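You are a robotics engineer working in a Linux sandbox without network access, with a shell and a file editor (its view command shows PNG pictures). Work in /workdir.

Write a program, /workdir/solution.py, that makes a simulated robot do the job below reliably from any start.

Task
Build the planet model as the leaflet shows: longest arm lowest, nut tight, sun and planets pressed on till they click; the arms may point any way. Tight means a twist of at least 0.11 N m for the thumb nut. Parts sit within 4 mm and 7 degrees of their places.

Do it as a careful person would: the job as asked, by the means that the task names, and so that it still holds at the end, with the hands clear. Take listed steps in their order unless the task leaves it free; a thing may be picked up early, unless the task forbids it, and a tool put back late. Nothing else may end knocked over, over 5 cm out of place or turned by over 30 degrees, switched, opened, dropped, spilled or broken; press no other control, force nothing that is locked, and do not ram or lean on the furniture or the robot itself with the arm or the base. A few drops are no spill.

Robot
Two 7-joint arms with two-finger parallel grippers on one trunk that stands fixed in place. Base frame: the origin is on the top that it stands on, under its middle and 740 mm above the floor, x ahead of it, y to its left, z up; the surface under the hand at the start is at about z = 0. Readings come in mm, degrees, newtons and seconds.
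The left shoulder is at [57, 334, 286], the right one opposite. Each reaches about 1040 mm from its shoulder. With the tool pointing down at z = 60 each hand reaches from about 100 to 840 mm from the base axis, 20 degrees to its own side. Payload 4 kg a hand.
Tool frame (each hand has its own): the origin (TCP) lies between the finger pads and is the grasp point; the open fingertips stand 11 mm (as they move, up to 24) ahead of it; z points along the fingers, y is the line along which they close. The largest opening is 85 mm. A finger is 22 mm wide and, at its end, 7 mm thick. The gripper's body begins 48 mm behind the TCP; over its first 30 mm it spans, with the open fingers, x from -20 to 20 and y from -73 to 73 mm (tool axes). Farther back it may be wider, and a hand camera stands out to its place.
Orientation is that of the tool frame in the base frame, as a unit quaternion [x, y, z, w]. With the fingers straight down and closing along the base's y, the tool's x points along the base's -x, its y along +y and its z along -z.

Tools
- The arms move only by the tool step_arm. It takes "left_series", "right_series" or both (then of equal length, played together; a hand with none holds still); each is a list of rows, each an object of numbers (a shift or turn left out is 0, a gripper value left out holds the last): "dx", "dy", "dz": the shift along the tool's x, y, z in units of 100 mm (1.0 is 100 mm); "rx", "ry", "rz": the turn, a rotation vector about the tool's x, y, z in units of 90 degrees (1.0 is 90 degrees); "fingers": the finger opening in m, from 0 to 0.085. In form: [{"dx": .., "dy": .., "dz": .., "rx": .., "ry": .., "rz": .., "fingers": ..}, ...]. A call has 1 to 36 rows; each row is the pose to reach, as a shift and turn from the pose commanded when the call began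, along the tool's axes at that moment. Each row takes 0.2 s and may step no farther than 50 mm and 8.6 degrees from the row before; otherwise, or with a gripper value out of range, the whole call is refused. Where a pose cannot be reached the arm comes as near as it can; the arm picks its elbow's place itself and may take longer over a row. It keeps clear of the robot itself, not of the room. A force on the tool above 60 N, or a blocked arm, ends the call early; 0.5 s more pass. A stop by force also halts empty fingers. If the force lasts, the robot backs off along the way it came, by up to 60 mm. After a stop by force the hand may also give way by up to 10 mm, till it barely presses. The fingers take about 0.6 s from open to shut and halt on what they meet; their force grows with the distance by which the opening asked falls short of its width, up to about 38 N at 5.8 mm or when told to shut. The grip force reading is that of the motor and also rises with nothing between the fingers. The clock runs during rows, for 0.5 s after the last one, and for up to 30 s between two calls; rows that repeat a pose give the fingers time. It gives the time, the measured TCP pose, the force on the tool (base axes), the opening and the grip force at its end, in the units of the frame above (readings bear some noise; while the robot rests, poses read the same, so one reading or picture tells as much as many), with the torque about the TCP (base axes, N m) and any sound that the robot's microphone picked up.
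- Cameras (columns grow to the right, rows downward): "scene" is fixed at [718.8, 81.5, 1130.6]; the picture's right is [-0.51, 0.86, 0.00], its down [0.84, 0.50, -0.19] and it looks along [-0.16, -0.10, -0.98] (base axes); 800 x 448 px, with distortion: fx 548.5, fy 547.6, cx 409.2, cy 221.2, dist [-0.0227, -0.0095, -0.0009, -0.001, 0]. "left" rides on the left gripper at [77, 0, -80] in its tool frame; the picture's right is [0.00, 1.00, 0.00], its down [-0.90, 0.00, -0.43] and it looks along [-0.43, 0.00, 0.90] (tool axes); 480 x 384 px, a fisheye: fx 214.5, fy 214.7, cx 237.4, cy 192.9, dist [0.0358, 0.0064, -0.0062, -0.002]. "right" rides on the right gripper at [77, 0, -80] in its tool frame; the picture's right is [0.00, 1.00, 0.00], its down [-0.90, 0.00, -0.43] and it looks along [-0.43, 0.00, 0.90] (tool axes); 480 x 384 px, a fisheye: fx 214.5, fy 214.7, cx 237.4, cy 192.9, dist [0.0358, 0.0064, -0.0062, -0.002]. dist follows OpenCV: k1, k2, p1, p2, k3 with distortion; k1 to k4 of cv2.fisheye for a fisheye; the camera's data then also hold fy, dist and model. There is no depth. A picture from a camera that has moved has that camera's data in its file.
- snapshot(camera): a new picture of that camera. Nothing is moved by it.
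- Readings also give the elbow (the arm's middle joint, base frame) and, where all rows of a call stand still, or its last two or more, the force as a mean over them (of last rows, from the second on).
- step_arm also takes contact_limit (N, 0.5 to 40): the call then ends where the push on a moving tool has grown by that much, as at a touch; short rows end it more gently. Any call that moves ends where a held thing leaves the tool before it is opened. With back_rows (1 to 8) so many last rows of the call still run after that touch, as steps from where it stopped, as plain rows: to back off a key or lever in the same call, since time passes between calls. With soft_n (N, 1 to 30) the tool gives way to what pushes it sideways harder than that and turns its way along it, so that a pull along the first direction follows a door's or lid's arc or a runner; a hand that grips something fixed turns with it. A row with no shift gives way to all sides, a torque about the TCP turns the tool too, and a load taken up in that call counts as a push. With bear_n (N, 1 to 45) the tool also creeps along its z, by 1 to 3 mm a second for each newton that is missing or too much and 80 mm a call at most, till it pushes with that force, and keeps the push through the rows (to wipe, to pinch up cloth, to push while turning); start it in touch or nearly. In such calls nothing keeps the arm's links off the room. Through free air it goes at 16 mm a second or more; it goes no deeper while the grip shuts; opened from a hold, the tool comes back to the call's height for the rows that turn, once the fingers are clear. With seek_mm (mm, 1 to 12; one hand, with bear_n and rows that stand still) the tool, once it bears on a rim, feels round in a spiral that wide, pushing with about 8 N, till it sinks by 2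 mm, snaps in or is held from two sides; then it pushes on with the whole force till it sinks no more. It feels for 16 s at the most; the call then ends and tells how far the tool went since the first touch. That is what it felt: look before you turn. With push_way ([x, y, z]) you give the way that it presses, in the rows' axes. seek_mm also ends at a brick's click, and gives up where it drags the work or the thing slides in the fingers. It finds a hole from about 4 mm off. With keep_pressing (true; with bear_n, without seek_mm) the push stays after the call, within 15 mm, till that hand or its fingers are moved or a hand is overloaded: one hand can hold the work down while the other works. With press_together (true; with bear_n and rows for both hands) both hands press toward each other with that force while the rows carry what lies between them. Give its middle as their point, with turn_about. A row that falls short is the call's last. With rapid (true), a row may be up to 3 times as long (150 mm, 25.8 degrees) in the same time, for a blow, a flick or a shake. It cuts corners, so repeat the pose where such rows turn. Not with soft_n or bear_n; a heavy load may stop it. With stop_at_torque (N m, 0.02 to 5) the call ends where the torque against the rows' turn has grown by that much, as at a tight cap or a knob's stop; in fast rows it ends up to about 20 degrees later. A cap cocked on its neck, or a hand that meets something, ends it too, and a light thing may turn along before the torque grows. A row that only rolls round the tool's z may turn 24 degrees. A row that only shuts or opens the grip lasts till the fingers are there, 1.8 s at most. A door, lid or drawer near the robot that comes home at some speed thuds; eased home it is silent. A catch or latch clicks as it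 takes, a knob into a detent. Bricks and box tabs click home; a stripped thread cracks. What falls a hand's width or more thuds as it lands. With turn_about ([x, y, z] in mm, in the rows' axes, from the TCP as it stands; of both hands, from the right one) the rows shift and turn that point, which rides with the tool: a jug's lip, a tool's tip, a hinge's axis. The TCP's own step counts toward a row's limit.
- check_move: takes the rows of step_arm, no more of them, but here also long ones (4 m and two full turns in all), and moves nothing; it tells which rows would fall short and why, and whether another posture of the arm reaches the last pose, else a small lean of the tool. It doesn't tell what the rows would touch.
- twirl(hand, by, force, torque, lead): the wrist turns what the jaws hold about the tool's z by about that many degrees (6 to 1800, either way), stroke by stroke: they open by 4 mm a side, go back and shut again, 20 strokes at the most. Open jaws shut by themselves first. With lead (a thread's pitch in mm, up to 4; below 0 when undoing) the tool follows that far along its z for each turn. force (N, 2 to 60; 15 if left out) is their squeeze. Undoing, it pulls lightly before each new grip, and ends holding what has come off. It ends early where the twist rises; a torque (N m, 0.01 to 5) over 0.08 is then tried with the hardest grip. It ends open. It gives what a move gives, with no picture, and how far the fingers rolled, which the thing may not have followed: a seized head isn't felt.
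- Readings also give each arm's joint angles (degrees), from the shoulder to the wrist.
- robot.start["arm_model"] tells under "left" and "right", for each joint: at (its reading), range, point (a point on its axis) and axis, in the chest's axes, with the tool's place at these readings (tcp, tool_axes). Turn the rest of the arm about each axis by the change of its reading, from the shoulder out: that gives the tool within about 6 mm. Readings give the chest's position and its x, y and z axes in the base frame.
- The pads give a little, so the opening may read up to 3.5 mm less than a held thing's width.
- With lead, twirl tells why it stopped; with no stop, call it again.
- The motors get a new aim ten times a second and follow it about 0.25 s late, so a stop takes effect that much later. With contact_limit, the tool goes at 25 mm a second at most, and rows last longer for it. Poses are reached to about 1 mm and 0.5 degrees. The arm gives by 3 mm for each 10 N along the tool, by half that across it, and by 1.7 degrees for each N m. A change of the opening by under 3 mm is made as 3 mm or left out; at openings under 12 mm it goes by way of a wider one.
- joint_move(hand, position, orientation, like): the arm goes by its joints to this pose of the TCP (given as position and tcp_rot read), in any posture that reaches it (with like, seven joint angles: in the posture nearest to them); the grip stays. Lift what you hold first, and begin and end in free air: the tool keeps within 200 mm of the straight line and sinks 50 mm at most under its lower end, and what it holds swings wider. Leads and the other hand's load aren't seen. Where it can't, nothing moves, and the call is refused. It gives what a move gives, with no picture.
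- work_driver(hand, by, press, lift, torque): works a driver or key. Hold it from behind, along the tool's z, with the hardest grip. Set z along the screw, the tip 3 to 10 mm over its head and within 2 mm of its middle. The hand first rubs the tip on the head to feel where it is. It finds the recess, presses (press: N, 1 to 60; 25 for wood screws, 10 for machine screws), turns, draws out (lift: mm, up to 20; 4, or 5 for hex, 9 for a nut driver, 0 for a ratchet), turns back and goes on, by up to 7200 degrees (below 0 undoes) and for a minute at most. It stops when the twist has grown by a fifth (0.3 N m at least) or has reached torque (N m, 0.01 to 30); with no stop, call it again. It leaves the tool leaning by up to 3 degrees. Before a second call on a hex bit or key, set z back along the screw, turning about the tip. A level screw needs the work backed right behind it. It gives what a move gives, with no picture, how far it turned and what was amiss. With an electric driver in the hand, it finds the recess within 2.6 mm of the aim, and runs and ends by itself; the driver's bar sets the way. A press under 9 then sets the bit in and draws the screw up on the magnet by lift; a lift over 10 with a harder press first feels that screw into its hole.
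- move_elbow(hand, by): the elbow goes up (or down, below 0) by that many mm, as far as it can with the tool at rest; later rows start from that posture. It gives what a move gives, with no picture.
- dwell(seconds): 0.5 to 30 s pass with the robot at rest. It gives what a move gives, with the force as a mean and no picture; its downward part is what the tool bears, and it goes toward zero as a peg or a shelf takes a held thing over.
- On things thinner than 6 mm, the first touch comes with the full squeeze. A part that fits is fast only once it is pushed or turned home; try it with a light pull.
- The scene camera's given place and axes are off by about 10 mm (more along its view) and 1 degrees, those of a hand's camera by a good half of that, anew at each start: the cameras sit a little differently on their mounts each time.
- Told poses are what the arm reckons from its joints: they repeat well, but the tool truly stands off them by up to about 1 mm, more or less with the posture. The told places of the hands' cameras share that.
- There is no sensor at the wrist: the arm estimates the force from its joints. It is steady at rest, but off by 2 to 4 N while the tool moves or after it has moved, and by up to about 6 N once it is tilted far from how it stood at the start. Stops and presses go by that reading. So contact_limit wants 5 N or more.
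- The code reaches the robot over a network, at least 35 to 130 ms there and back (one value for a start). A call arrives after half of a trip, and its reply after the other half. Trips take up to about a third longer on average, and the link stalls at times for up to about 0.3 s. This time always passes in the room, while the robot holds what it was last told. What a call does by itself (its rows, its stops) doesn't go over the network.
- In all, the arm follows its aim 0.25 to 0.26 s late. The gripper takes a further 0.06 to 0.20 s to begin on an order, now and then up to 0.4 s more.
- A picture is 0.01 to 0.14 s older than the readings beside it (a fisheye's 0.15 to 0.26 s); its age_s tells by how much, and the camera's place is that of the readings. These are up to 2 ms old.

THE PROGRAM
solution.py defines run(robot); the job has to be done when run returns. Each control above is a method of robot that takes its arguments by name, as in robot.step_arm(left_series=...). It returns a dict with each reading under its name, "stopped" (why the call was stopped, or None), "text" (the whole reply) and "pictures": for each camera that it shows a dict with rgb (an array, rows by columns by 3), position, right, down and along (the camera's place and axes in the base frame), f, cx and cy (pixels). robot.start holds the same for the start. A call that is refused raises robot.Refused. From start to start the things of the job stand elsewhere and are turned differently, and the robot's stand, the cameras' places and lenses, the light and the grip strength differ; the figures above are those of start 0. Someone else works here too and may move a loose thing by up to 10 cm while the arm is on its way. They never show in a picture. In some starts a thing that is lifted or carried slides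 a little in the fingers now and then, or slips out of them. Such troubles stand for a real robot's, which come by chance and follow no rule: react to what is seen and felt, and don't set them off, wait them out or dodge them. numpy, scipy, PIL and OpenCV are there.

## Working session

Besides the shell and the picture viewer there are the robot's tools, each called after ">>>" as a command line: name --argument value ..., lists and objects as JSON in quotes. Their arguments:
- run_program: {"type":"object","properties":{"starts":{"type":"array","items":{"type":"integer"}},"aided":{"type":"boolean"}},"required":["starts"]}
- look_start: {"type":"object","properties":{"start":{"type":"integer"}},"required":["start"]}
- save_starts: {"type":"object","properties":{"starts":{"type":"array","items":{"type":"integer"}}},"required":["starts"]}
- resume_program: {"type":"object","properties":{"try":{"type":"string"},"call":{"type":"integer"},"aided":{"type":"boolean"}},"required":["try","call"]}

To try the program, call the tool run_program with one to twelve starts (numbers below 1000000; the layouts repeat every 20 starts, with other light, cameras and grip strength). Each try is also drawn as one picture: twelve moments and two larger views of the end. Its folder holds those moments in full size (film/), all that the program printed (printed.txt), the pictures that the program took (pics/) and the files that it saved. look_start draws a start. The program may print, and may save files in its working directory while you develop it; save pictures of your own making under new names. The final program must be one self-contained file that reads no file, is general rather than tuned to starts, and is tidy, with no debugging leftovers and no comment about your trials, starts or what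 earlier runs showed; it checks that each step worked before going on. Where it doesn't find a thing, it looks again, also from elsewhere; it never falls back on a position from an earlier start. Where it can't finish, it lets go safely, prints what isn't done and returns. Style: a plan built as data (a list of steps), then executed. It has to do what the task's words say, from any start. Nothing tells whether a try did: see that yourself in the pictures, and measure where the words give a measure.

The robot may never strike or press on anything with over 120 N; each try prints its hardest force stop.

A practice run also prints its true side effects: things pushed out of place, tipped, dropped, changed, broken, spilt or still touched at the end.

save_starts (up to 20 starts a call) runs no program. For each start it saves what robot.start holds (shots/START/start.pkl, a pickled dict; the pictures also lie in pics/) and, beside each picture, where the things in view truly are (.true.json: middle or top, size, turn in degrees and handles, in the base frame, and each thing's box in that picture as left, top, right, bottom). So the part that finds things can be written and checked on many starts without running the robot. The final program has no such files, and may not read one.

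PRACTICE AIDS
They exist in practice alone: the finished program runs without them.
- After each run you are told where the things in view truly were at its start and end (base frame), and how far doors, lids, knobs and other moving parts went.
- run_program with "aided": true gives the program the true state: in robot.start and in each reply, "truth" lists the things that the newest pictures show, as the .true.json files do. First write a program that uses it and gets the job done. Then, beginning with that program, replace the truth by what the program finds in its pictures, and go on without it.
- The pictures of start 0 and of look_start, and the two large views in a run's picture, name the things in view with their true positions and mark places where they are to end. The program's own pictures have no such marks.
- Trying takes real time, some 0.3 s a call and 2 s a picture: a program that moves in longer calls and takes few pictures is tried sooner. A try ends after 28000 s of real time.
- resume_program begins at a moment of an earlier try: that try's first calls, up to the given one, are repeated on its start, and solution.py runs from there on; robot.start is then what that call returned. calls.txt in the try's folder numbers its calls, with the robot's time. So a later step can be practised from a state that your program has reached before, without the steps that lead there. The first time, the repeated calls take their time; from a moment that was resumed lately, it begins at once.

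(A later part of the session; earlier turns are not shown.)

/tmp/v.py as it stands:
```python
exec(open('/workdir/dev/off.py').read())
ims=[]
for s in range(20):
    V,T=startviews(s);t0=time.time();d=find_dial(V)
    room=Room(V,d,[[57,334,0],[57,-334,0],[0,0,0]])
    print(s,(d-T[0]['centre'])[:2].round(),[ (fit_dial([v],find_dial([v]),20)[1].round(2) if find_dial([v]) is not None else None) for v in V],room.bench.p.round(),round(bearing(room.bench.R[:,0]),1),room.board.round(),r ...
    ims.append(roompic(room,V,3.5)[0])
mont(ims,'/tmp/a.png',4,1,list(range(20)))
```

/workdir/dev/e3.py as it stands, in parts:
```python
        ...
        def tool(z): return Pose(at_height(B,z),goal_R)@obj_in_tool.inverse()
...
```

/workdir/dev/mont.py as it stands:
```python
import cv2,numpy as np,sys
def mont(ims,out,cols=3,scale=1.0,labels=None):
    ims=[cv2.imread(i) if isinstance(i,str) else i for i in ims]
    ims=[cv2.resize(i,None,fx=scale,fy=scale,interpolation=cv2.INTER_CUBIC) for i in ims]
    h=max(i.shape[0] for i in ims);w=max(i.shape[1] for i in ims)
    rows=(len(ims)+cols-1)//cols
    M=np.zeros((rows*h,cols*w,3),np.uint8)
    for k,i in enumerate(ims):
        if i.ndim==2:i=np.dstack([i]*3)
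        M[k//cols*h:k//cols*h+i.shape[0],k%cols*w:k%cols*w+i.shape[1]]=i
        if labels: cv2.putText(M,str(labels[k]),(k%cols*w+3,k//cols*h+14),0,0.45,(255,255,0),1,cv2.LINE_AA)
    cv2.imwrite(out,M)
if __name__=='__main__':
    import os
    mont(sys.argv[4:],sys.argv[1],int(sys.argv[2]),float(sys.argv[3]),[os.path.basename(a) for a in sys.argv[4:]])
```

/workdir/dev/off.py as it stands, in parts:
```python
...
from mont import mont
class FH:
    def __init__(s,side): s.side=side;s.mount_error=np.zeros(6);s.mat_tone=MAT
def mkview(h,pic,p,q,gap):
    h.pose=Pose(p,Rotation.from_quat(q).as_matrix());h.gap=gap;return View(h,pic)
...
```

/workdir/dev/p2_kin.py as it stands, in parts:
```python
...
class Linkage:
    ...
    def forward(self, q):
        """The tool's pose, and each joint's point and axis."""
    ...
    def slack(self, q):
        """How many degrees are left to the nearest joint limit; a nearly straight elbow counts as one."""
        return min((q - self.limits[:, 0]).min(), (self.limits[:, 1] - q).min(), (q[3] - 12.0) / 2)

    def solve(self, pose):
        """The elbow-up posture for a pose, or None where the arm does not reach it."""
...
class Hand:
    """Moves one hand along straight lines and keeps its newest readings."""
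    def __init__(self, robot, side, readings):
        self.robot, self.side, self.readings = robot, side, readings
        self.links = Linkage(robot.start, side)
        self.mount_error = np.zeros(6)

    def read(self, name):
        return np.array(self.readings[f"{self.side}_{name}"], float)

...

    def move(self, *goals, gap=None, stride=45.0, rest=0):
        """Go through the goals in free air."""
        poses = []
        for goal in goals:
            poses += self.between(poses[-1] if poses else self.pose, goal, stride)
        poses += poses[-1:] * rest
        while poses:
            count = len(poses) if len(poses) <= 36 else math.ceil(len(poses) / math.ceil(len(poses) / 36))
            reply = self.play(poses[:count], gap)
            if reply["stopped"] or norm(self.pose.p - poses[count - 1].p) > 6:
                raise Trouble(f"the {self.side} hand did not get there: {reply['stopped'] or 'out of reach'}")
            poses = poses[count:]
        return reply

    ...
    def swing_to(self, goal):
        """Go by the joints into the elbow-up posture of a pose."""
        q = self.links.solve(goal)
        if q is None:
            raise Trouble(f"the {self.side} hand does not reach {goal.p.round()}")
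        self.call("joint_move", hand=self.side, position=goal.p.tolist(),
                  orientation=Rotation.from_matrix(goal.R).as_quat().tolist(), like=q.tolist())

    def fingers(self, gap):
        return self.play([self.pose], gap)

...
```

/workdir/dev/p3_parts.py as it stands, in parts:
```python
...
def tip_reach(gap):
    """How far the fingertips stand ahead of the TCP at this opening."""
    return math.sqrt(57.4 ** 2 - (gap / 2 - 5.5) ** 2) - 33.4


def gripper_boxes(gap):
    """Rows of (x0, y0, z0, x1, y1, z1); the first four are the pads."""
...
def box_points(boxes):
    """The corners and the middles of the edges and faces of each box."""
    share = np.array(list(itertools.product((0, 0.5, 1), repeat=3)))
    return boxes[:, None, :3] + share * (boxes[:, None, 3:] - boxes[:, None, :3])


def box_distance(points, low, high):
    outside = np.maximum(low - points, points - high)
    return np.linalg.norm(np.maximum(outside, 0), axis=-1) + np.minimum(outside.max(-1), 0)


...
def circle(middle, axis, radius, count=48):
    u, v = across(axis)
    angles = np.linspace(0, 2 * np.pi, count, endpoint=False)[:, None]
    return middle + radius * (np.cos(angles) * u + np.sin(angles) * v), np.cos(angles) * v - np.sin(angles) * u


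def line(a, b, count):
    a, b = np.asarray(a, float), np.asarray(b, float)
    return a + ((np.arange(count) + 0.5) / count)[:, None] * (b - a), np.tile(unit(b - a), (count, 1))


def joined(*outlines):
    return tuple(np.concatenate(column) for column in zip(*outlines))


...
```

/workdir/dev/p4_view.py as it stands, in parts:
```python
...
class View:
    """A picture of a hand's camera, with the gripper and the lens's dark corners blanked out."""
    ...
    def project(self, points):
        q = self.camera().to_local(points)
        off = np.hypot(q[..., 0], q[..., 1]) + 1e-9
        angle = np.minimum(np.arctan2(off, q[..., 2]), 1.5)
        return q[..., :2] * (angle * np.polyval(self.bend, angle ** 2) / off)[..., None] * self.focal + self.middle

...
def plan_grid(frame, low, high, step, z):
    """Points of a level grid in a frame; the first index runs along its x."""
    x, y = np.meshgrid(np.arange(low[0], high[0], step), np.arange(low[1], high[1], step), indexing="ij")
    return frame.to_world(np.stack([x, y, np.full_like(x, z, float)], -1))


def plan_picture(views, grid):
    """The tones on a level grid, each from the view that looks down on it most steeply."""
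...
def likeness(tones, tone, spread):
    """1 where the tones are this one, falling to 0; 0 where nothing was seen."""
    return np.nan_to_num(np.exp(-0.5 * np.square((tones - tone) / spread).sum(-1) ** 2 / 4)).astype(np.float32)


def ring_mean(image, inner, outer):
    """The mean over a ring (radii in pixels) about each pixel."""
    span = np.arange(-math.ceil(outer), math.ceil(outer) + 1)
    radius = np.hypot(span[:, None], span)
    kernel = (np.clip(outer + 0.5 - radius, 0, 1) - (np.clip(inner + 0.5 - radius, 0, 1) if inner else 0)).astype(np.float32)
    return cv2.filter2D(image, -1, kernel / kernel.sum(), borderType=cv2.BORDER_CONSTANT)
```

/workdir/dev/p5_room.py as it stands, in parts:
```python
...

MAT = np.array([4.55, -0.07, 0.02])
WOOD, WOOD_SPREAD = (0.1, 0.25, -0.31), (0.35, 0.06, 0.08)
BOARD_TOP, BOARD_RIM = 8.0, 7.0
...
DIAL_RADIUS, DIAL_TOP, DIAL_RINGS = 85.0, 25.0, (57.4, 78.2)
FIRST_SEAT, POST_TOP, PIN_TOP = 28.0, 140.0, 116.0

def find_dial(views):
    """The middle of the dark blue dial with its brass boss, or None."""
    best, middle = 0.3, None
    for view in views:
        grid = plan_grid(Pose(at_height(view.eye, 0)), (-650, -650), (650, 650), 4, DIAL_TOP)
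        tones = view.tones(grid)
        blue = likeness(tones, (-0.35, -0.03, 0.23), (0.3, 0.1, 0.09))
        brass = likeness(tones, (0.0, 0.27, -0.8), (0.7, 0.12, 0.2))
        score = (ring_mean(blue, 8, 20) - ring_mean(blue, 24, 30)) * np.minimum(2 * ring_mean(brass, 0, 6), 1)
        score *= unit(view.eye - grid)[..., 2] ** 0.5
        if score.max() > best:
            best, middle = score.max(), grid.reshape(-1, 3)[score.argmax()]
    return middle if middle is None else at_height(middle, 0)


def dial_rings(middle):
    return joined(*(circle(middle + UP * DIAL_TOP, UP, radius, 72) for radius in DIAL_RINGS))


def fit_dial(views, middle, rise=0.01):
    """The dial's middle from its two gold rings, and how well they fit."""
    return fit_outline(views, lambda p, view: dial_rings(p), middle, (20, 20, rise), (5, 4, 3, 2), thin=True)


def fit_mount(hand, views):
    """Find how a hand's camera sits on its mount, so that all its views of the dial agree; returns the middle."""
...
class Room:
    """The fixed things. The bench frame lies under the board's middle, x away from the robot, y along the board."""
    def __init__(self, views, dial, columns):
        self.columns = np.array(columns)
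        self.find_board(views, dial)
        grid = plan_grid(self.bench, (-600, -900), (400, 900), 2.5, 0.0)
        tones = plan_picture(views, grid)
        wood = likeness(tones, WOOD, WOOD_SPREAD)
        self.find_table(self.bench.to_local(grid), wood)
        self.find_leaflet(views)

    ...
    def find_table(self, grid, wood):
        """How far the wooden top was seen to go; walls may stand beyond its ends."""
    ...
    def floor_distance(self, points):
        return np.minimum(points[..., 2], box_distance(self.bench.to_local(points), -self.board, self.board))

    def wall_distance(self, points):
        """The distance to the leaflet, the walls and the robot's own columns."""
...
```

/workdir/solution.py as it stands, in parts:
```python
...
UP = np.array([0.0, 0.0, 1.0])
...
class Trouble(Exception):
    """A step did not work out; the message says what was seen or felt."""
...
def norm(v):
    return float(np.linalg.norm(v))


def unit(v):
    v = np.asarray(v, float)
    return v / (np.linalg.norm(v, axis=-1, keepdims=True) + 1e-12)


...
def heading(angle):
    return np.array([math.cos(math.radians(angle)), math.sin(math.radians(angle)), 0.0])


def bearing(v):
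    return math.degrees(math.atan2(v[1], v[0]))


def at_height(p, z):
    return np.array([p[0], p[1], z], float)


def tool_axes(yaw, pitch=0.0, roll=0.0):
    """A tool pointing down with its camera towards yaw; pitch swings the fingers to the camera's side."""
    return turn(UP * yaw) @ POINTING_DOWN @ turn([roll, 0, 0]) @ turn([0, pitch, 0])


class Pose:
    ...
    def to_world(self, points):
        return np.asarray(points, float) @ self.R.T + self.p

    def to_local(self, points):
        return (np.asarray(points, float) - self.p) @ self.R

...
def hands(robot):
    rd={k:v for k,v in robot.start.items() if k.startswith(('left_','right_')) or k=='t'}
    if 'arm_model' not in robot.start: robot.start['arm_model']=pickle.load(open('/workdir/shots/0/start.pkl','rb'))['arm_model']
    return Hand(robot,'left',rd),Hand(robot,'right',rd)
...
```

View /tmp/a.png

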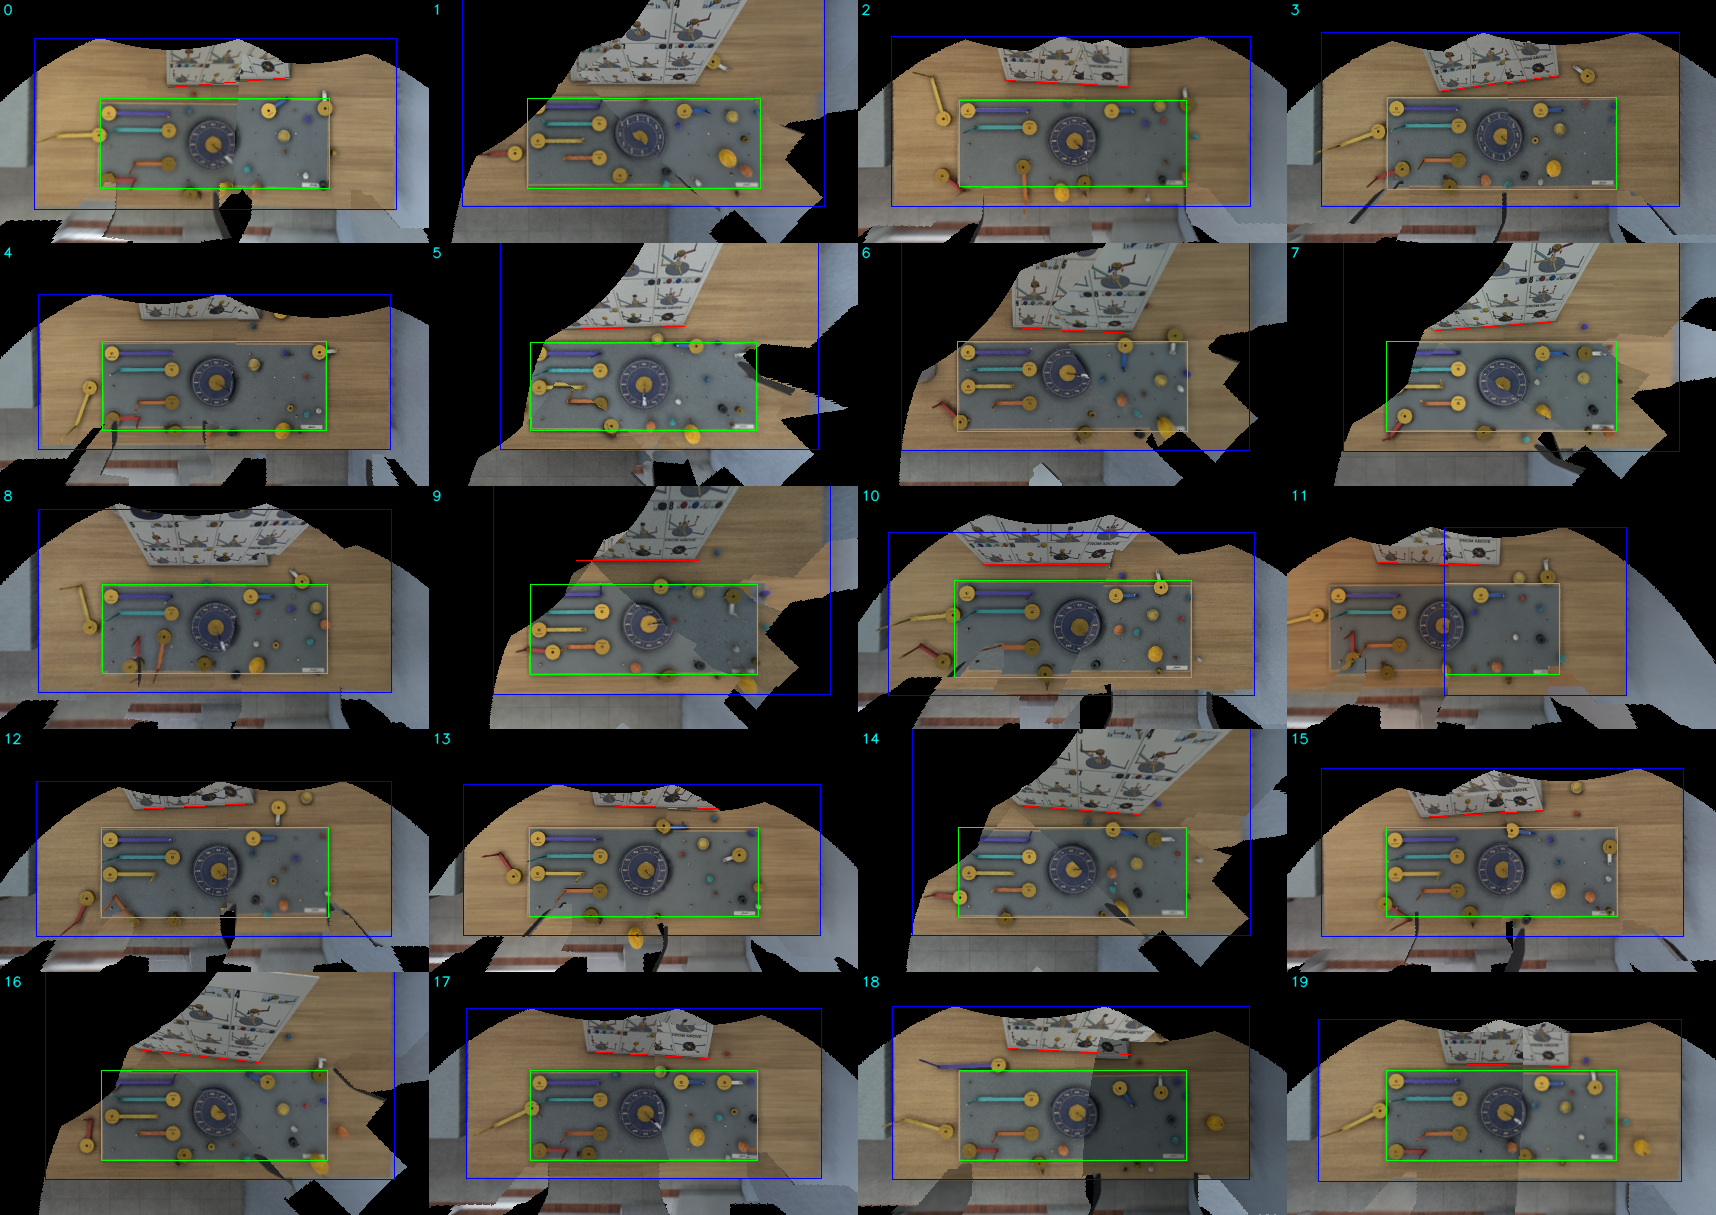

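```bash
cd /workdir/dev; python3 - <<'EOF'
s=open('p5_room.py').read()
a=s.index('def find_dial');b=s.index('def dial_rings')
s=s[:a]+'''def find_dial(views):
    """The middle of the dial, which is darker and bluer than the mat and has a brass boss; or None."""
    best, middle = 0.45, None
    for view in views:
        grid = plan_grid(Pose(at_height(view.eye, 0)), (-650, -650), (650, 650), 4, DIAL_TOP)
        tones = view.tones(grid)
        seen = (~np.isnan(tones)).astype(np.float32)
        boss, face, mat = (ring_mean(np.nan_to_num(tones), *ring) / np.maximum(ring_mean(seen, *ring), 0.3)
                           for ring in ((0, 6), (8, 20), (24, 29)))
        score = np.clip([(face - mat)[..., 2] / 0.25, (mat - face)[..., 0] / 0.25, (mat - boss)[..., 2] / 0.75], 0, 1.2)
        score = score.prod(0) ** (1 / 2) * unit(view.eye - grid)[..., 2] ** 0.5 * ring_mean(seen, 0, 20)[..., 0]
        if score.max() > best:
            best, middle = score.max(), grid.reshape(-1, 3)[score.argmax()]
    return middle if middle is None else at_height(middle, 0)


def balance_colours(hand, views, dial):
    """Take the mat round the dial as the measure for a camera's brightness and colour cast."""
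    ring = joined(*(circle(dial + UP * BOARD_TOP, UP, radius, 90) for radius in (105, 115, 125)))[0]
    tones = np.concatenate([view.tones(ring) for view in views])
    if np.isfinite(tones[:, 0]).sum() > 60:
        hand.mat_tone = hand.mat_tone + np.nanmedian(tones, 0)


'''+s[b:]
s=s.replace('MAT = np.array([4.55, -0.07, 0.02])\n','')
s=s.replace('''        tones = plan_picture(views, grid)
        wood = likeness(tones, WOOD, WOOD_SPREAD)
        self.find_table(self.bench.to_local(grid), wood)
''','''        self.find_table(self.bench.to_local(grid), likeness(plan_picture(views, grid), WOOD, WOOD_SPREAD))
''')
open('p5_room.py','w').write(s)
s=open('p2_kin.py').read()
s=s.replace("        self.mount_error = np.zeros(6)\n","        self.mount_error, self.mat_tone = np.zeros(6), np.array([4.55, -0.07, 0.02])\n")
s=s.replace('''    def move(self, *goals, gap=None, stride=45.0, rest=0):
        """Go through the goals in free air."""
        poses = []
        for goal in goals:
            poses += self.between(poses[-1] if poses else self.pose, goal, stride)
        poses += poses[-1:] * rest
''','''    def path(self, goals, stride=45.0):
        poses = []
        for goal in goals:
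            poses += self.between(poses[-1] if poses else self.pose, goal, stride)
        return poses

    def move(self, *goals, gap=None, stride=45.0, rest=0):
        """Go through the goals in free air."""
        poses = self.path(goals, stride)
        poses += poses[-1:] * rest
''')
s=s.replace('''    def fingers(self, gap):''','''    def look(self):
        return View(self, self.call("snapshot", camera=self.side)["pictures"][self.side])

    def fingers(self, gap):''')
open('p2_kin.py','w').write(s)
s=open('off.py').read()
s=s.replace("class FH:","MAT=np.array([4.55,-0.07,0.02])\nclass FH:")
open('off.py','w').write(s)
EOF
cat > p7_shop.py <<'EOF'

# ---------------------------------------------------------------- moving about without touching anything

CARRY_HEIGHT = 200.0


def viewing_pose(target, distance, axes, back=10.0, aside=0.0):
    """The tool's pose that shows a point at this distance from the camera, back degrees towards the fingers."""
    ahead = np.array([77 - distance * math.sin(math.radians(back)), aside, distance * math.cos(math.radians(back)) - 80])
    return Pose(target - axes @ ahead, axes)


class Workshop:
    """The two hands and all that is known about the things around them."""

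    def __init__(self, robot):
        readings = {name: value for name, value in robot.start.items() if name.startswith(("left_", "right_"))}
        self.hands = [Hand(robot, side, readings) for side in ("left", "right")]
        self.room = self.post = None
        self.parts, self.pegs = {}, np.zeros((0, 4))

    def other(self, hand):
        return self.hands[hand is self.hands[0]]

    def nearer_hands(self, point):
        return sorted(self.hands, key=lambda hand: -point[1] * hand.links.column[1])

    def obstacles(self, without=()):
        """Balls (x, y, z, radius) that fill the post, the pegs and all parts that are not held."""
        post = [[*at_height(self.post, z), 4.5] for z in np.arange(FIRST_SEAT, POST_TOP, 6)]
        parts = [part.filling() for part in self.parts.values() if part.pose and not part.holder and part not in without]
        return np.concatenate([post, self.pegs] + parts)

    def ground_distance(self, points):
        from_post = np.linalg.norm(points[..., :2] - self.post[:2], axis=-1)
        dial = np.maximum(from_post - DIAL_RADIUS - 1, points[..., 2] - np.where(from_post < 28, FIRST_SEAT, DIAL_TOP))
        return np.minimum(self.room.floor_distance(points), dial)

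    def gripper_room(self, pose, gap, obstacles):
        """The room that the gripper has at a pose beyond what it needs; the pads need least."""
        boxes = gripper_boxes(gap)
        needed = np.array([1.0] * 4 + [4.0] * 4 + [6.0] * 6)
        corners = pose.to_world(box_points(boxes))
        room = min((self.ground_distance(corners).min(1) - needed + 0.9).min(),
                   (self.room.wall_distance(corners).min(1) - needed - 8).min())
        near = obstacles[np.linalg.norm(obstacles[:, :3] - pose.p + 150 * pose.R[:, 2], axis=1) < 250]
        if len(near):
            gaps = box_distance(pose.to_local(near[:, :3])[:, None], boxes[:, :3], boxes[:, 3:]) - near[:, 3:]
            room = min(room, (gaps - needed).min())
        return room

    def arm_room(self, hand, pose):
        """The degrees or millimetres that the arm has to spare at a pose; below zero it cannot be there."""
        q = hand.links.solve(pose)
        if q is None:
            return -99.0
        joints = hand.links.forward(q)[1]
        links = np.concatenate([np.linspace(joints[1], joints[3], 5)[2:], np.linspace(joints[3], joints[5], 6)])
        return min(hand.links.slack(q) - 3, self.room.wall_distance(links).min() - 75, links[:, 2].min() - 90)

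    def load_room(self, part, pose, obstacles):
        """The room that a part would have at a pose."""
        balls = part.filling(pose)
        between = np.linalg.norm(balls[:, None, :3] - obstacles[:, :3], axis=-1) - obstacles[:, 3]
        nearest = [between.min(1), self.ground_distance(balls[:, :3]), self.room.wall_distance(balls[:, :3]) - 8]
        return (np.minimum.reduce(nearest) - balls[:, 3]).min()

    def room_at(self, hand, pose, obstacles, gap=None):
        room = self.gripper_room(pose, hand.gap if gap is None else gap, obstacles)
        for part in self.parts.values():
            if part.holder is hand:
                room = min(room, self.load_room(part, pose @ part.grip, obstacles))
        return room

    def can_stay(self, hand, pose, gap=None):
        return self.arm_room(hand, pose) > 2 and self.room_at(hand, pose, self.obstacles(), gap) > 8

    def ways(self, start, goal):
        yield [goal]
        for height, over_post in itertools.product((CARRY_HEIGHT, 260, 330), (False, True)):
            up, down = (Pose(at_height(end.p, max(end.p[2], height)), end.R) for end in (start, goal))
            middle = at_height(self.post, height)
            yield [up, Pose(middle, start.R), Pose(middle, goal.R), down, goal] if over_post else [up, down, goal]

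    def travel(self, hand, goal, gap=None):
        """Go to a pose by the first of several ways that is free."""
        obstacles, widest = self.obstacles(), max(hand.gap, gap or 0)
        needed = min(12, *(self.room_at(hand, end, obstacles, widest) - 1 for end in (hand.pose, goal)))
        for way in self.ways(hand.pose, goal):
            poses = hand.path(way, 15)
            if (all(self.room_at(hand, pose, obstacles, widest) > needed for pose in poses)
                    and all(self.arm_room(hand, pose) > -3 for pose in poses[2::3])):
                return hand.move(*way, gap=gap)
        raise Trouble(f"the {hand.side} hand has no free way to {goal.p.round()}")

    def resting_pose(self, hand):
        outward = np.sign(hand.links.column[1])
        poses = (Pose(hand.links.column + reach * heading(outward * angle) + UP * 340, tool_axes(outward * angle))
                 for angle in (25, 10, -5) for reach in (290, 380))
        return next((pose for pose in poses if self.can_stay(hand, pose, 85)), hand.pose)

    def rest(self, hand):
        pose = self.resting_pose(hand)
        if norm(pose.p - hand.pose.p) > 10:
            self.travel(hand, pose)

    def give_turn_to(self, hand):
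        self.rest(self.other(hand))

    def outward(self, hand, point):
        """The yaw at which the camera faces away from the shoulder and the last joint is at its middle."""
        return bearing(point - hand.links.column)

    def look_at(self, point, distance, hands=None, turned=0.0):
        """A view of a point from above, by the first hand and pose that can give it; or None."""
        for pitch, farther, yaw in itertools.product((0, 20, 40), (0, 50, 110), (0, 45, -45, 90, -90, 140, -140)):
            for hand in hands or self.nearer_hands(point):
                pose = viewing_pose(point, distance + farther, tool_axes(self.outward(hand, point) + turned + yaw, pitch))
                if pose.p[1] * np.sign(hand.links.column[1]) > -220 and self.can_stay(hand, pose, 85):
                    self.give_turn_to(hand)
                    self.travel(hand, pose, 85)
                    return hand.look()
        return None

    def find_room(self, robot):
        """Find the model's base, the board and the leaflet, and turn both cameras outward."""
        views = [View(hand, robot.start["pictures"][hand.side]) for hand in self.hands]
        for hand in self.hands:
            hand.swing_to(Pose(at_height(hand.pose.p, 350), tool_axes(self.outward(hand, hand.pose.p))))
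            views.append(hand.look())
        self.post = find_dial(views)
        if self.post is None:
            raise Trouble("the model's base is not to be seen")
        for hand in self.hands:
            balance_colours(hand, [view for view in views if view.hand is hand], self.post)
        self.room = Room(views, self.post, [hand.links.column for hand in self.hands] + [np.zeros(3)])
        return views

    def calibrate(self, hand):
        """Look at the dial from several sides to learn how this hand's camera truly sits."""
        self.give_turn_to(hand)
        views, dial = [], self.post + UP * DIAL_TOP
        for yaw, pitch, distance, back, aside in ((70, 0, 260, 10, 0), (0, 0, 260, 15, -110), (0, 0, 200, 0, 0),
                                                  (0, 0, 260, 15, 110), (0, 25, 260, 15, 0), (-70, 0, 260, 10, 0)):
            pose = viewing_pose(dial, distance, tool_axes(self.outward(hand, dial) + yaw, pitch), back, aside)
            if self.can_stay(hand, pose):
                self.travel(hand, pose)
                views.append(hand.look())
        self.post = fit_mount(hand, views)
        balance_colours(hand, views, self.post)
        return views

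    def survey(self, hand):
        """Views of the board and the table round it, on this hand's side."""
        depth, length, _ = self.room.board
        spots = [(x, y) for number, y in enumerate(np.linspace(-length - 70, length + 30, 5))
                 for x in (-depth - 30, depth - 60)[::1 if number % 2 else -1]]
        points = [self.room.bench.to_world([x, y, 0]) for x, y in spots]
        points = [point for point in points if self.nearer_hands(point)[0] is hand]
        views = [self.look_at(point, 290) for point in points[::1 if hand.side == "left" else -1]]
        return [view for view in views if view]
EOF
cat > devhelp.py <<'EOF'

import pickle, time, os
def say(r):
    return [l[:110] for l in r['text'].split('\n') if not l.startswith(('left_','right_','chest','t:')) and 'joints allow' not in l]
def st(H,r=None):
    return f"p={H.pose.p} F={H.read('ft_force')} gap={H.gap} {say(r) if r else ''}"
LOG=open('log.txt','w',buffering=1);DEV={'n':0,'t':0,'tag':'','shop':None}
def log(*a): print(f"{DEV['t']:.0f}",*a,file=LOG)
_call=Hand.call
def call(self,control,**k):
    r=_call(self,control,**k);DEV['t']=r.get('t',0);DEV['reply']=r
    if control!='snapshot':
        log('  ',self.side[0],control,{a:(len(b) if isinstance(b,list) else b) for a,b in k.items() if a!='hand'},st(self,r),self.read('joint angles').round().astype(int),'el',self.read('elbow').round().astype(int))
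    return r
Hand.call=call
_init=View.__init__
def init(self,hand,picture):
    _init(self,hand,picture);self.n=DEV['n'];DEV['n']+=1
    pic=dict(picture);pic.update(side=hand.side,tcp=hand.pose.p,quat=hand.read('tcp_rot'),gap=hand.gap,truth=DEV.get('reply',{}).get('truth'),mount=hand.mount_error,mat=hand.mat_tone,tag=DEV['tag'])
    pickle.dump(pic,open(f'v{self.n:03d}.pkl','wb'));log('   view',self.n)
View.__init__=init
EOF
cat > e5.py <<'EOF'
def run(robot):
    shop=Workshop(robot);DEV['tag']='start';t0=time.time()
    views=shop.find_room(robot)
    for hand in shop.hands:
        DEV['tag']='cal';views+=shop.calibrate(hand);print(hand.side,hand.mount_error.round(2),shop.post.round(2),hand.mat_tone.round(2))
        DEV['tag']='survey';views+=shop.survey(hand)
    pickle.dump({h.side:(h.mount_error,h.mat_tone) for h in shop.hands},open('cal.pkl','wb'));print(len(views),round(time.time()-t0))
EOF
cat > build.sh <<'EOF'
#!/bin/bash
cd /workdir; cat $(ls dev/p[0-9]*_*.py | sort -V) dev/devhelp.py dev/$1 > solution.py; python3 -m py_compile solution.py
EOF
chmod +x build.sh; ./build.sh e5.py
sed -i 's/    room=Room/    [balance_colours(v.hand,[v],d) for v in V];room=Room/' /tmp/v.py; python3 /tmp/v.py | cut -c1-150
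```

```text
0 [ 7. -9.] [np.float64(0.99), np.float64(0.96)] [495. -15.   0.] 1.0 [157. 403.   8.] [[-373.0, -630.0], [235.0, 640.0]] [-213.   55.    0.] 1.1
1 [5. 1.] [np.float64(0.99), np.float64(0.98)] [481. -14.   0.] -45.0 [156. 408.   8.] [[-600.0, -632.0], [223.0, 632.0]] [-206.  -17.    0.] 1.1
2 [-0. -3.] [np.float64(0.97), np.float64(0.99)] [495. -23.   0.] 0.0 [153. 398.   8.] [[-372.0, -632.0], [220.0, 622.0]] [-209.  -20.    0.] 1.1
3 [-6. -1.] [np.float64(0.97), np.float64(0.99)] [490. -21.   0.] 0.0 [158. 402.   8.] [[-385.0, -630.0], [225.0, 622.0]] [-205.   -9.    0.] 1.1
4 [-10.  -4.] [np.float64(0.98), np.float64(0.99)] [493.  82.   0.] 0.0 [156. 392.   8.] [[-322.0, -615.0], [220.0, 618.0]] [-233.  -50.    0.] 1.1
5 [-2. -4.] [np.float64(0.99), np.float64(0.88)] [475.  52.   0.] -45.0 [154. 395.   8.] [[-600.0, -502.0], [223.0, 612.0]] [-205.  -69.    0.] 1.0
6 [-7.  4.] [np.float64(1.0), np.float64(0.97)] [476.  -0.   0.] -46.1 [157. 402.   8.] [[-600.0, -598.0], [225.0, 625.0]] [-197.    4.    0.] 1.0
7 [-1.  4.] [np.float64(0.99), np.float64(0.99)] [473. -15.   0.] -45.0 [157. 403.   8.] [[-598.0, -555.0], [225.0, 628.0]] [-211.  -17.    0.] 1.0
8 [-7. -1.] [np.float64(0.99), np.float64(0.98)] [493. -18.   0.] 0.0 [156. 393.   8.] [[-422.0, -620.0], [222.0, 615.0]] [-223.  -22.    0.] 1.1
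9 [-12.  -9.] [np.float64(0.98), np.float64(0.99)] [479.   2.   0.] -45.4 [160. 410.   8.] [[-573.0, -538.0], [225.0, 643.0]] [-240.  -30.    0.] 1.0
10 [ 5. -4.] [np.float64(0.99), np.float64(0.98)] [506.  59.   0.] 0.0 [169. 414.   8.] [[-340.0, -645.0], [232.0, 635.0]] [-227.  -98.    0.] 1.0
11 [ -5. -11.] [np.float64(0.99), np.float64(0.99)] [499. -15.   0.] 0.0 [159. 402.   8.] [[-358.0, -625.0], [230.0, 635.0]] [-227.  -20.    0.] 1.1
12 [ 2. -3.] [np.float64(0.97), np.float64(0.97)] [494.  75.   0.] 0.7 [156. 399.   8.] [[-313.0, -625.0], [228.0, 618.0]] [-232.  -72.    0.] 1.0
13 [-5. -9.] [np.float64(0.99), np.float64(1.0)] [491. -26.   0.] 0.0 [157. 403.   8.] [[-308.0, -632.0], [222.0, 618.0]] [-228.   42.    0.] 1.0
14 [0. 1.] [np.float64(0.99), np.float64(0.99)] [482. -10.   0.] -45.0 [156. 400.   8.] [[-532.0, -562.0], [223.0, 622.0]] [-217.   22.    0.] 1.1
15 [-7.  4.] [np.float64(0.96), np.float64(0.97)] [490.  92.   0.] -0.9 [157. 405.   8.] [[-363.0, -628.0], [223.0, 635.0]] [-203.  -70.    0.] 1.1
16 [-6. -4.] [np.float64(0.99), np.float64(0.99)] [478. -16.   0.] -45.0 [156. 395.   8.] [[-600.0, -592.0], [223.0, 625.0]] [-210.  -55.    0.] 1.1
17 [2. 2.] [np.float64(0.99), np.float64(0.97)] [495. -14.   0.] 0.0 [155. 397.   8.] [[-370.0, -622.0], [225.0, 622.0]] [-210.   13.    0.] 1.1
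18 [-5.  4.] [np.float64(0.99), np.float64(0.97)] [491. -23.   0.] 0.0 [157. 399.   8.] [[-380.0, -632.0], [225.0, 620.0]] [-225.  -16.    0.] 1.1
19 [3. 0.] [np.float64(0.94), np.float64(0.99)] [445. -77.   0.] 1.2 [158. 403.   8.] [[-335.0, -642.0], [228.0, 628.0]] [-175.   20.    0.] 1.0
```

>>> run_program --starts '[0,1,4,11]' --aided true

```text
start 0: the program ran to its end; ended at 82 s after 50 calls; force stops 0; side effects: none; picture: runs/020_start0/film.png
truly, at the start (base frame, mm): planet model base middle [480.0, -20.0, 74.0], turned 90.0 degrees; planet arm middle [379.0, -285.0, 52.0], turned 90.0 degrees; planet arm middle [437.0, -251.0, 47.0], turned -90.0 degrees; planet arm middle [458.0, -476.0, 43.0], turned -88.0 degrees; planet arm middle [553.0, -219.0, 38.0], turned -90.0 degrees; planet arm middle [611.0, -341.0, 34.0], turned 90.0 degrees; planet arm middle [367.0, 196.0, 29.0], turned 126.0 degrees; planet arm middle [355.0, 361.0, 25.0], turned -177.0 degrees; planet arm middle [660.0, -85.0, 18.0], turned 75.0 degrees; brass collar middle [521.0, 395.0, 10.0], turned -6.0 degrees; model neptune ball middle [408.0, 306.0, 18.0], turned 17.0 degrees; model uranus ball middle [580.0, 107.0, 18.0], turned -58.0 degrees; model saturn ball middle [466.0, 228.0, 20.0], turned 94.0 degrees; model jupiter ball middle [640.0, 140.0, 23.0], turned -119.0 degrees; model mars ball middle [309.0, -83.0, 7.0], turned 132.0 degrees; model earth ball middle [367.0, -100.0, 17.0], turned 157.0 degrees
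truly, at the end (base frame, mm): planet model base middle [480.0, -20.0, 74.0], turned 90.0 degrees; planet arm middle [379.0, -285.0, 52.0], turned 90.0 degrees; planet arm middle [437.0, -251.0, 47.0], turned -90.0 degrees; planet arm middle [458.0, -476.0, 43.0], turned -88.0 degrees; planet arm middle [553.0, -219.0, 38.0], turned -90.0 degrees; planet arm middle [611.0, -341.0, 34.0], turned 90.0 degrees; planet arm middle [367.0, 196.0, 29.0], turned 126.0 degrees; planet arm middle [355.0, 361.0, 25.0], turned -177.0 degrees; planet arm middle [660.0, -85.0, 18.0], turned 75.0 degrees; brass collar middle [521.0, 395.0, 10.0], turned -6.0 degrees; model neptune ball middle [408.0, 306.0, 18.0], turned 17.0 degrees; model uranus ball middle [580.0, 107.0, 18.0], turned -58.0 degrees; model saturn ball middle [466.0, 228.0, 20.0], turned 94.0 degrees; model jupiter ball middle [640.0, 140.0, 23.0], turned -119.0 degrees; model mars ball middle [309.0, -83.0, 7.0], turned 132.0 degrees; model earth ball middle [367.0, -100.0, 17.0], turned 157.0 degrees
left [ 1.24  1.68  7.75  0.14 -1.   -0.76] [479.63 -20.43   0.  ] [ 4.72 -0.08  0.02]
right [  3.15  -3.68 -11.79   0.54   0.22  -0.05] [479.82 -20.64   0.  ] [ 4.64 -0.05 -0.02]
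26 105

start 1: the program ran to its end; ended at 90 s after 51 calls; force stops 0; side effects: none; picture: runs/020_start1/film.png
truly, at the start (base frame, mm): planet model base middle [447.0, -1.0, 74.0], turned -40.0 degrees; planet arm middle [208.0, -116.0, 52.0], turned 45.0 degrees; planet arm middle [273.0, -133.0, 47.0], turned -135.0 degrees; planet arm middle [270.0, -217.0, 43.0], turned 45.0 degrees; planet arm middle [378.0, -192.0, 38.0], turned -135.0 degrees; planet arm middle [171.0, -378.0, 26.0], turned -133.0 degrees; planet arm middle [510.0, 186.0, 29.0], turned 45.0 degrees; planet arm middle [462.0, 361.0, 17.0], turned 16.0 degrees; planet arm middle [510.0, -145.0, 20.0], turned 45.0 degrees; brass collar middle [703.0, 242.0, 14.0], turned 114.0 degrees; model neptune ball middle [510.0, 117.0, 18.0], turned -44.0 degrees; model uranus ball middle [635.0, -61.0, 18.0], turned 19.0 degrees; model saturn ball middle [616.0, 265.0, 20.0], turned 114.0 degrees; model jupiter ball middle [771.0, 170.0, 23.0], turned 20.0 degrees; model mars ball middle [367.0, 95.0, 15.0], turned 172.0 degrees; model earth ball middle [666.0, 335.0, 17.0], turned 54.0 degrees
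truly, at the end (base frame, mm): planet model base middle [447.0, -1.0, 74.0], turned -40.0 degrees; planet arm middle [208.0, -116.0, 52.0], turned 45.0 degrees; planet arm middle [273.0, -133.0, 47.0], turned -135.0 degrees; planet arm middle [270.0, -217.0, 43.0], turned 45.0 degrees; planet arm middle [378.0, -192.0, 38.0], turned -135.0 degrees; planet arm middle [171.0, -378.0, 26.0], turned -133.0 degrees; planet arm middle [510.0, 186.0, 29.0], turned 45.0 degrees; planet arm middle [462.0, 361.0, 17.0], turned 16.0 degrees; planet arm middle [510.0, -145.0, 20.0], turned 45.0 degrees; brass collar middle [703.0, 242.0, 14.0], turned 114.0 degrees; model neptune ball middle [510.0, 117.0, 18.0], turned -44.0 degrees; model uranus ball middle [635.0, -61.0, 18.0], turned 19.0 degrees; model saturn ball middle [616.0, 265.0, 20.0], turned 114.0 degrees; model jupiter ball middle [771.0, 170.0, 23.0], turned 20.0 degrees; model mars ball middle [367.0, 95.0, 15.0], turned 172.0 degrees; model earth ball middle [666.0, 335.0, 17.0], turned 54.0 degrees
left [ 0.57 -4.75  0.27  0.2  -0.25  0.42] [446.7   -2.07   0.  ] [ 4.57 -0.08  0.04]
right [ 2.7   1.5   1.48 -0.87 -0.1   0.08] [447.06  -1.89   0.  ] [ 4.55 -0.07  0.02]
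26 118

start 4: the program ran to its end; ended at 77 s after 50 calls; force stops 0; side effects: none; picture: runs/020_start4/film.png
truly, at the start (base frame, mm): planet model base middle [480.0, 80.0, 74.0], turned 90.0 degrees; planet arm middle [379.0, -185.0, 52.0], turned 90.0 degrees; planet arm middle [437.0, -151.0, 47.0], turned -90.0 degrees; planet arm middle [563.0, -386.0, 35.0], turned -21.0 degrees; planet arm middle [553.0, -119.0, 38.0], turned -90.0 degrees; planet arm middle [611.0, -242.0, 34.0], turned 90.0 degrees; planet arm middle [212.0, 339.0, 21.0], turned 130.0 degrees; planet arm middle [371.0, 471.0, 25.0], turned 95.0 degrees; planet arm middle [654.0, -67.0, 19.0], turned -114.0 degrees; brass collar middle [564.0, 356.0, 14.0], turned 130.0 degrees; model neptune ball middle [375.0, 338.0, 18.0], turned 114.0 degrees; model uranus ball middle [586.0, 413.0, 18.0], turned -57.0 degrees; model saturn ball middle [416.0, 232.0, 20.0], turned 75.0 degrees; model jupiter ball middle [649.0, 82.0, 23.0], turned -54.0 degrees; model mars ball middle [457.0, 409.0, 15.0], turned -77.0 degrees; model earth ball middle [280.0, 220.0, 9.0], turned -136.0 degrees
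truly, at the end (base frame, mm): planet model base middle [480.0, 80.0, 74.0], turned 90.0 degrees; planet arm middle [379.0, -185.0, 52.0], turned 90.0 degrees; planet arm middle [437.0, -151.0, 47.0], turned -90.0 degrees; planet arm middle [563.0, -386.0, 35.0], turned -21.0 degrees; planet arm middle [553.0, -119.0, 38.0], turned -90.0 degrees; planet arm middle [611.0, -242.0, 34.0], turned 90.0 degrees; planet arm middle [212.0, 339.0, 21.0], turned 130.0 degrees; planet arm middle [371.0, 471.0, 25.0], turned 95.0 degrees; planet arm middle [654.0, -67.0, 19.0], turned -114.0 degrees; brass collar middle [564.0, 356.0, 14.0], turned 130.0 degrees; model neptune ball middle [375.0, 338.0, 18.0], turned 114.0 degrees; model uranus ball middle [586.0, 413.0, 18.0], turned -57.0 degrees; model saturn ball middle [416.0, 232.0, 20.0], turned 75.0 degrees; model jupiter ball middle [649.0, 82.0, 23.0], turned -54.0 degrees; model mars ball middle [457.0, 409.0, 15.0], turned -77.0 degrees; model earth ball middle [280.0, 220.0, 9.0], turned -136.0 degrees
left [ 4.17 -2.41 -5.7  -0.26  0.1  -0.42] [479.61  79.33   0.  ] [ 4.55 -0.05  0.02]
right [  0.82  -0.77 -11.23  -1.35  -0.6   -0.02] [479.39  79.67   0.  ] [ 4.62 -0.07  0.01]
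26 102

start 11: the program ran to its end; ended at 77 s after 50 calls; force stops 0; side effects: none; picture: runs/020_start11/film.png
truly, at the start (base frame, mm): planet model base middle [480.0, -20.0, 74.0], turned 90.0 degrees; planet arm middle [379.0, -285.0, 52.0], turned 90.0 degrees; planet arm middle [437.0, -251.0, 47.0], turned -90.0 degrees; planet arm middle [464.0, -524.0, 35.0], turned -76.0 degrees; planet arm middle [553.0, -219.0, 38.0], turned -90.0 degrees; planet arm middle [564.0, -332.0, 34.0], turned -179.0 degrees; planet arm middle [379.0, 142.0, 29.0], turned 90.0 degrees; planet arm middle [301.0, 333.0, 20.0], turned -176.0 degrees; planet arm middle [642.0, -217.0, 20.0], turned -155.0 degrees; brass collar middle [661.0, 207.0, 10.0], turned -118.0 degrees; model neptune ball middle [434.0, 92.0, 18.0], turned -105.0 degrees; model uranus ball middle [582.0, 379.0, 18.0], turned 98.0 degrees; model saturn ball middle [323.0, 240.0, 12.0], turned 48.0 degrees; model jupiter ball middle [606.0, 168.0, 23.0], turned 49.0 degrees; model mars ball middle [389.0, 250.0, 15.0], turned -6.0 degrees; model earth ball middle [420.0, 310.0, 17.0], turned 149.0 degrees
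truly, at the end (base frame, mm): planet model base middle [480.0, -20.0, 74.0], turned 90.0 degrees; planet arm middle [379.0, -285.0, 52.0], turned 90.0 degrees; planet arm middle [437.0, -251.0, 47.0], turned -90.0 degrees; planet arm middle [464.0, -524.0, 35.0], turned -76.0 degrees; planet arm middle [553.0, -219.0, 38.0], turned -90.0 degrees; planet arm middle [564.0, -332.0, 34.0], turned -179.0 degrees; planet arm middle [379.0, 142.0, 29.0], turned 90.0 degrees; planet arm middle [301.0, 333.0, 20.0], turned -176.0 degrees; planet arm middle [642.0, -217.0, 20.0], turned -155.0 degrees; brass collar middle [661.0, 207.0, 10.0], turned -118.0 degrees; model neptune ball middle [434.0, 92.0, 18.0], turned -105.0 degrees; model uranus ball middle [582.0, 379.0, 18.0], turned 98.0 degrees; model saturn ball middle [323.0, 240.0, 12.0], turned 48.0 degrees; model jupiter ball middle [606.0, 168.0, 23.0], turned 49.0 degrees; model mars ball middle [389.0, 250.0, 15.0], turned -6.0 degrees; model earth ball middle [420.0, 310.0, 17.0], turned 149.0 degrees
left [-1.16 -3.19 14.17  0.3   0.04 -0.52] [479.6  -20.76   0.  ] [ 4.48 -0.06  0.01]
right [ 1.38 -0.44 -8.08 -0.77  0.14  0.33] [479.11 -20.92   0.  ] [ 4.53  0.05 -0.07]
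26 99
```

```bash
cd /workdir/runs; for d in $(ls -d 02*); do echo $d $(stat -c %y $d/solution.py | cut -c12-19) $(stat -c %y $d/v000.pkl | cut -c12-19) $(stat -c %y $d/log.txt | cut -c12-19) $(stat -c %y $d/film.png | cut -c12-19); done
```

```text
020_start0 06:06:51 06:06:52 06:08:37 00:00:00
020_start1 06:06:52 06:06:53 06:08:51 00:00:00
020_start11 06:06:53 06:06:53 06:08:32 00:00:00
020_start4 06:06:51 06:06:52 06:08:34 00:00:00
```

```bash
cd /workdir/dev; cat >> off.py <<'EOF'
def load(f): return pickle.load(open(f,'rb'))
def runviews(d,tags=None,final=True):
    d=glob.glob(f'/workdir/runs/{d}')[0];H={x:FH(x) for x in('left','right')};V=[]
    for f in sorted(glob.glob(d+'/v*.pkl')):
        p=load(f);h=H[p['side']];h.mount_error=p['mount'];h.mat_tone=p['mat']
        if tags and not any(p['tag'].startswith(t) for t in tags): continue
        v=mkview(h,p,p['tcp'],p['quat'],p['gap']);v.tag=p['tag'];v.truth=p['truth'];v.n=int(f[-7:-4]);v.gap=p['gap'];V.append(v)
    return V,H
def oneview(f,mount=None,side='left'):
    p=load(f);h=FH(p.get('side',side));h.mount_error=np.array(p['mount'] if mount is None else mount);h.mat_tone=p.get('mat',MAT)
    v=mkview(h,p,p['tcp'],p['quat'],p['gap']);v.tag=p.get('tag');v.truth=p['truth'];v.gap=p['gap'];return v
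def zoom(v,c,w,size=480,pts=(),gain=1.0):
    c=v.project(np.array(c,float)) if len(c)==3 else np.array(c,float);k=size/w
    M=np.array([[k,0,size/2-k*c[0]],[0,k,size/2-k*c[1]]]);im=cv2.warpAffine(np.clip(v.whole[...,::-1]*gain,0,255).astype(np.uint8),M,(size,size),flags=cv2.INTER_CUBIC)
    for j,P in enumerate(pts):
        for u in v.project(np.asarray(P,float).reshape(-1,3)): cv2.circle(im,tuple(((u-c)*k+size/2).round().astype(int).tolist()),1,[(0,255,0),(0,0,255),(255,0,255),(255,255,0)][j%4],-1)
    return im
XR=np.array([2.54,-5.43,-13.13,0.25,0.28,-0.1]);XL=np.array([-1.46,4.22,9.54,0.73,-0.41,-0.86])
EOF
cat > /tmp/v.py <<'EOF'
exec(open('/workdir/dev/off.py').read())
ims=[]
for f,X in(('015_start0/merc_held',XL),('015_start0/merc_pre',XL),('011_start0/tw1',XL),('020_start0/v005',XL),('020_start0/v018',XR),('009_start0/merc_held',XR)):
    v=oneview(f'/workdir/runs/{f}.pkl',X);g=v.gap;t=tip_reach(g)
    P=[]
    for s in(1,-1):
        P+=[line([11,s*g/2,t],[11,s*g/2,t-37],12)[0],line([11,s*(g/2+7),t],[11,s*(g/2+7),t-37],12)[0],line([11,s*g/2,t],[11,s*(g/2+7),t],5)[0],line([11,s*g/2,t-37],[11,s*(g/2+7),t-37],5)[0],line([-11,s*g/2,t],[11,s*g/2,t],8)[0]]
    ims.append(zoom(v,v.tool.to_world([5,0,0]),120 if g<60 else 240,600,[v.tool.to_world(np.concatenate(P))],1.6))
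mont(ims,'/tmp/a.png',3)
EOF
python3 /tmp/v.py
```

```text
(no output)
```

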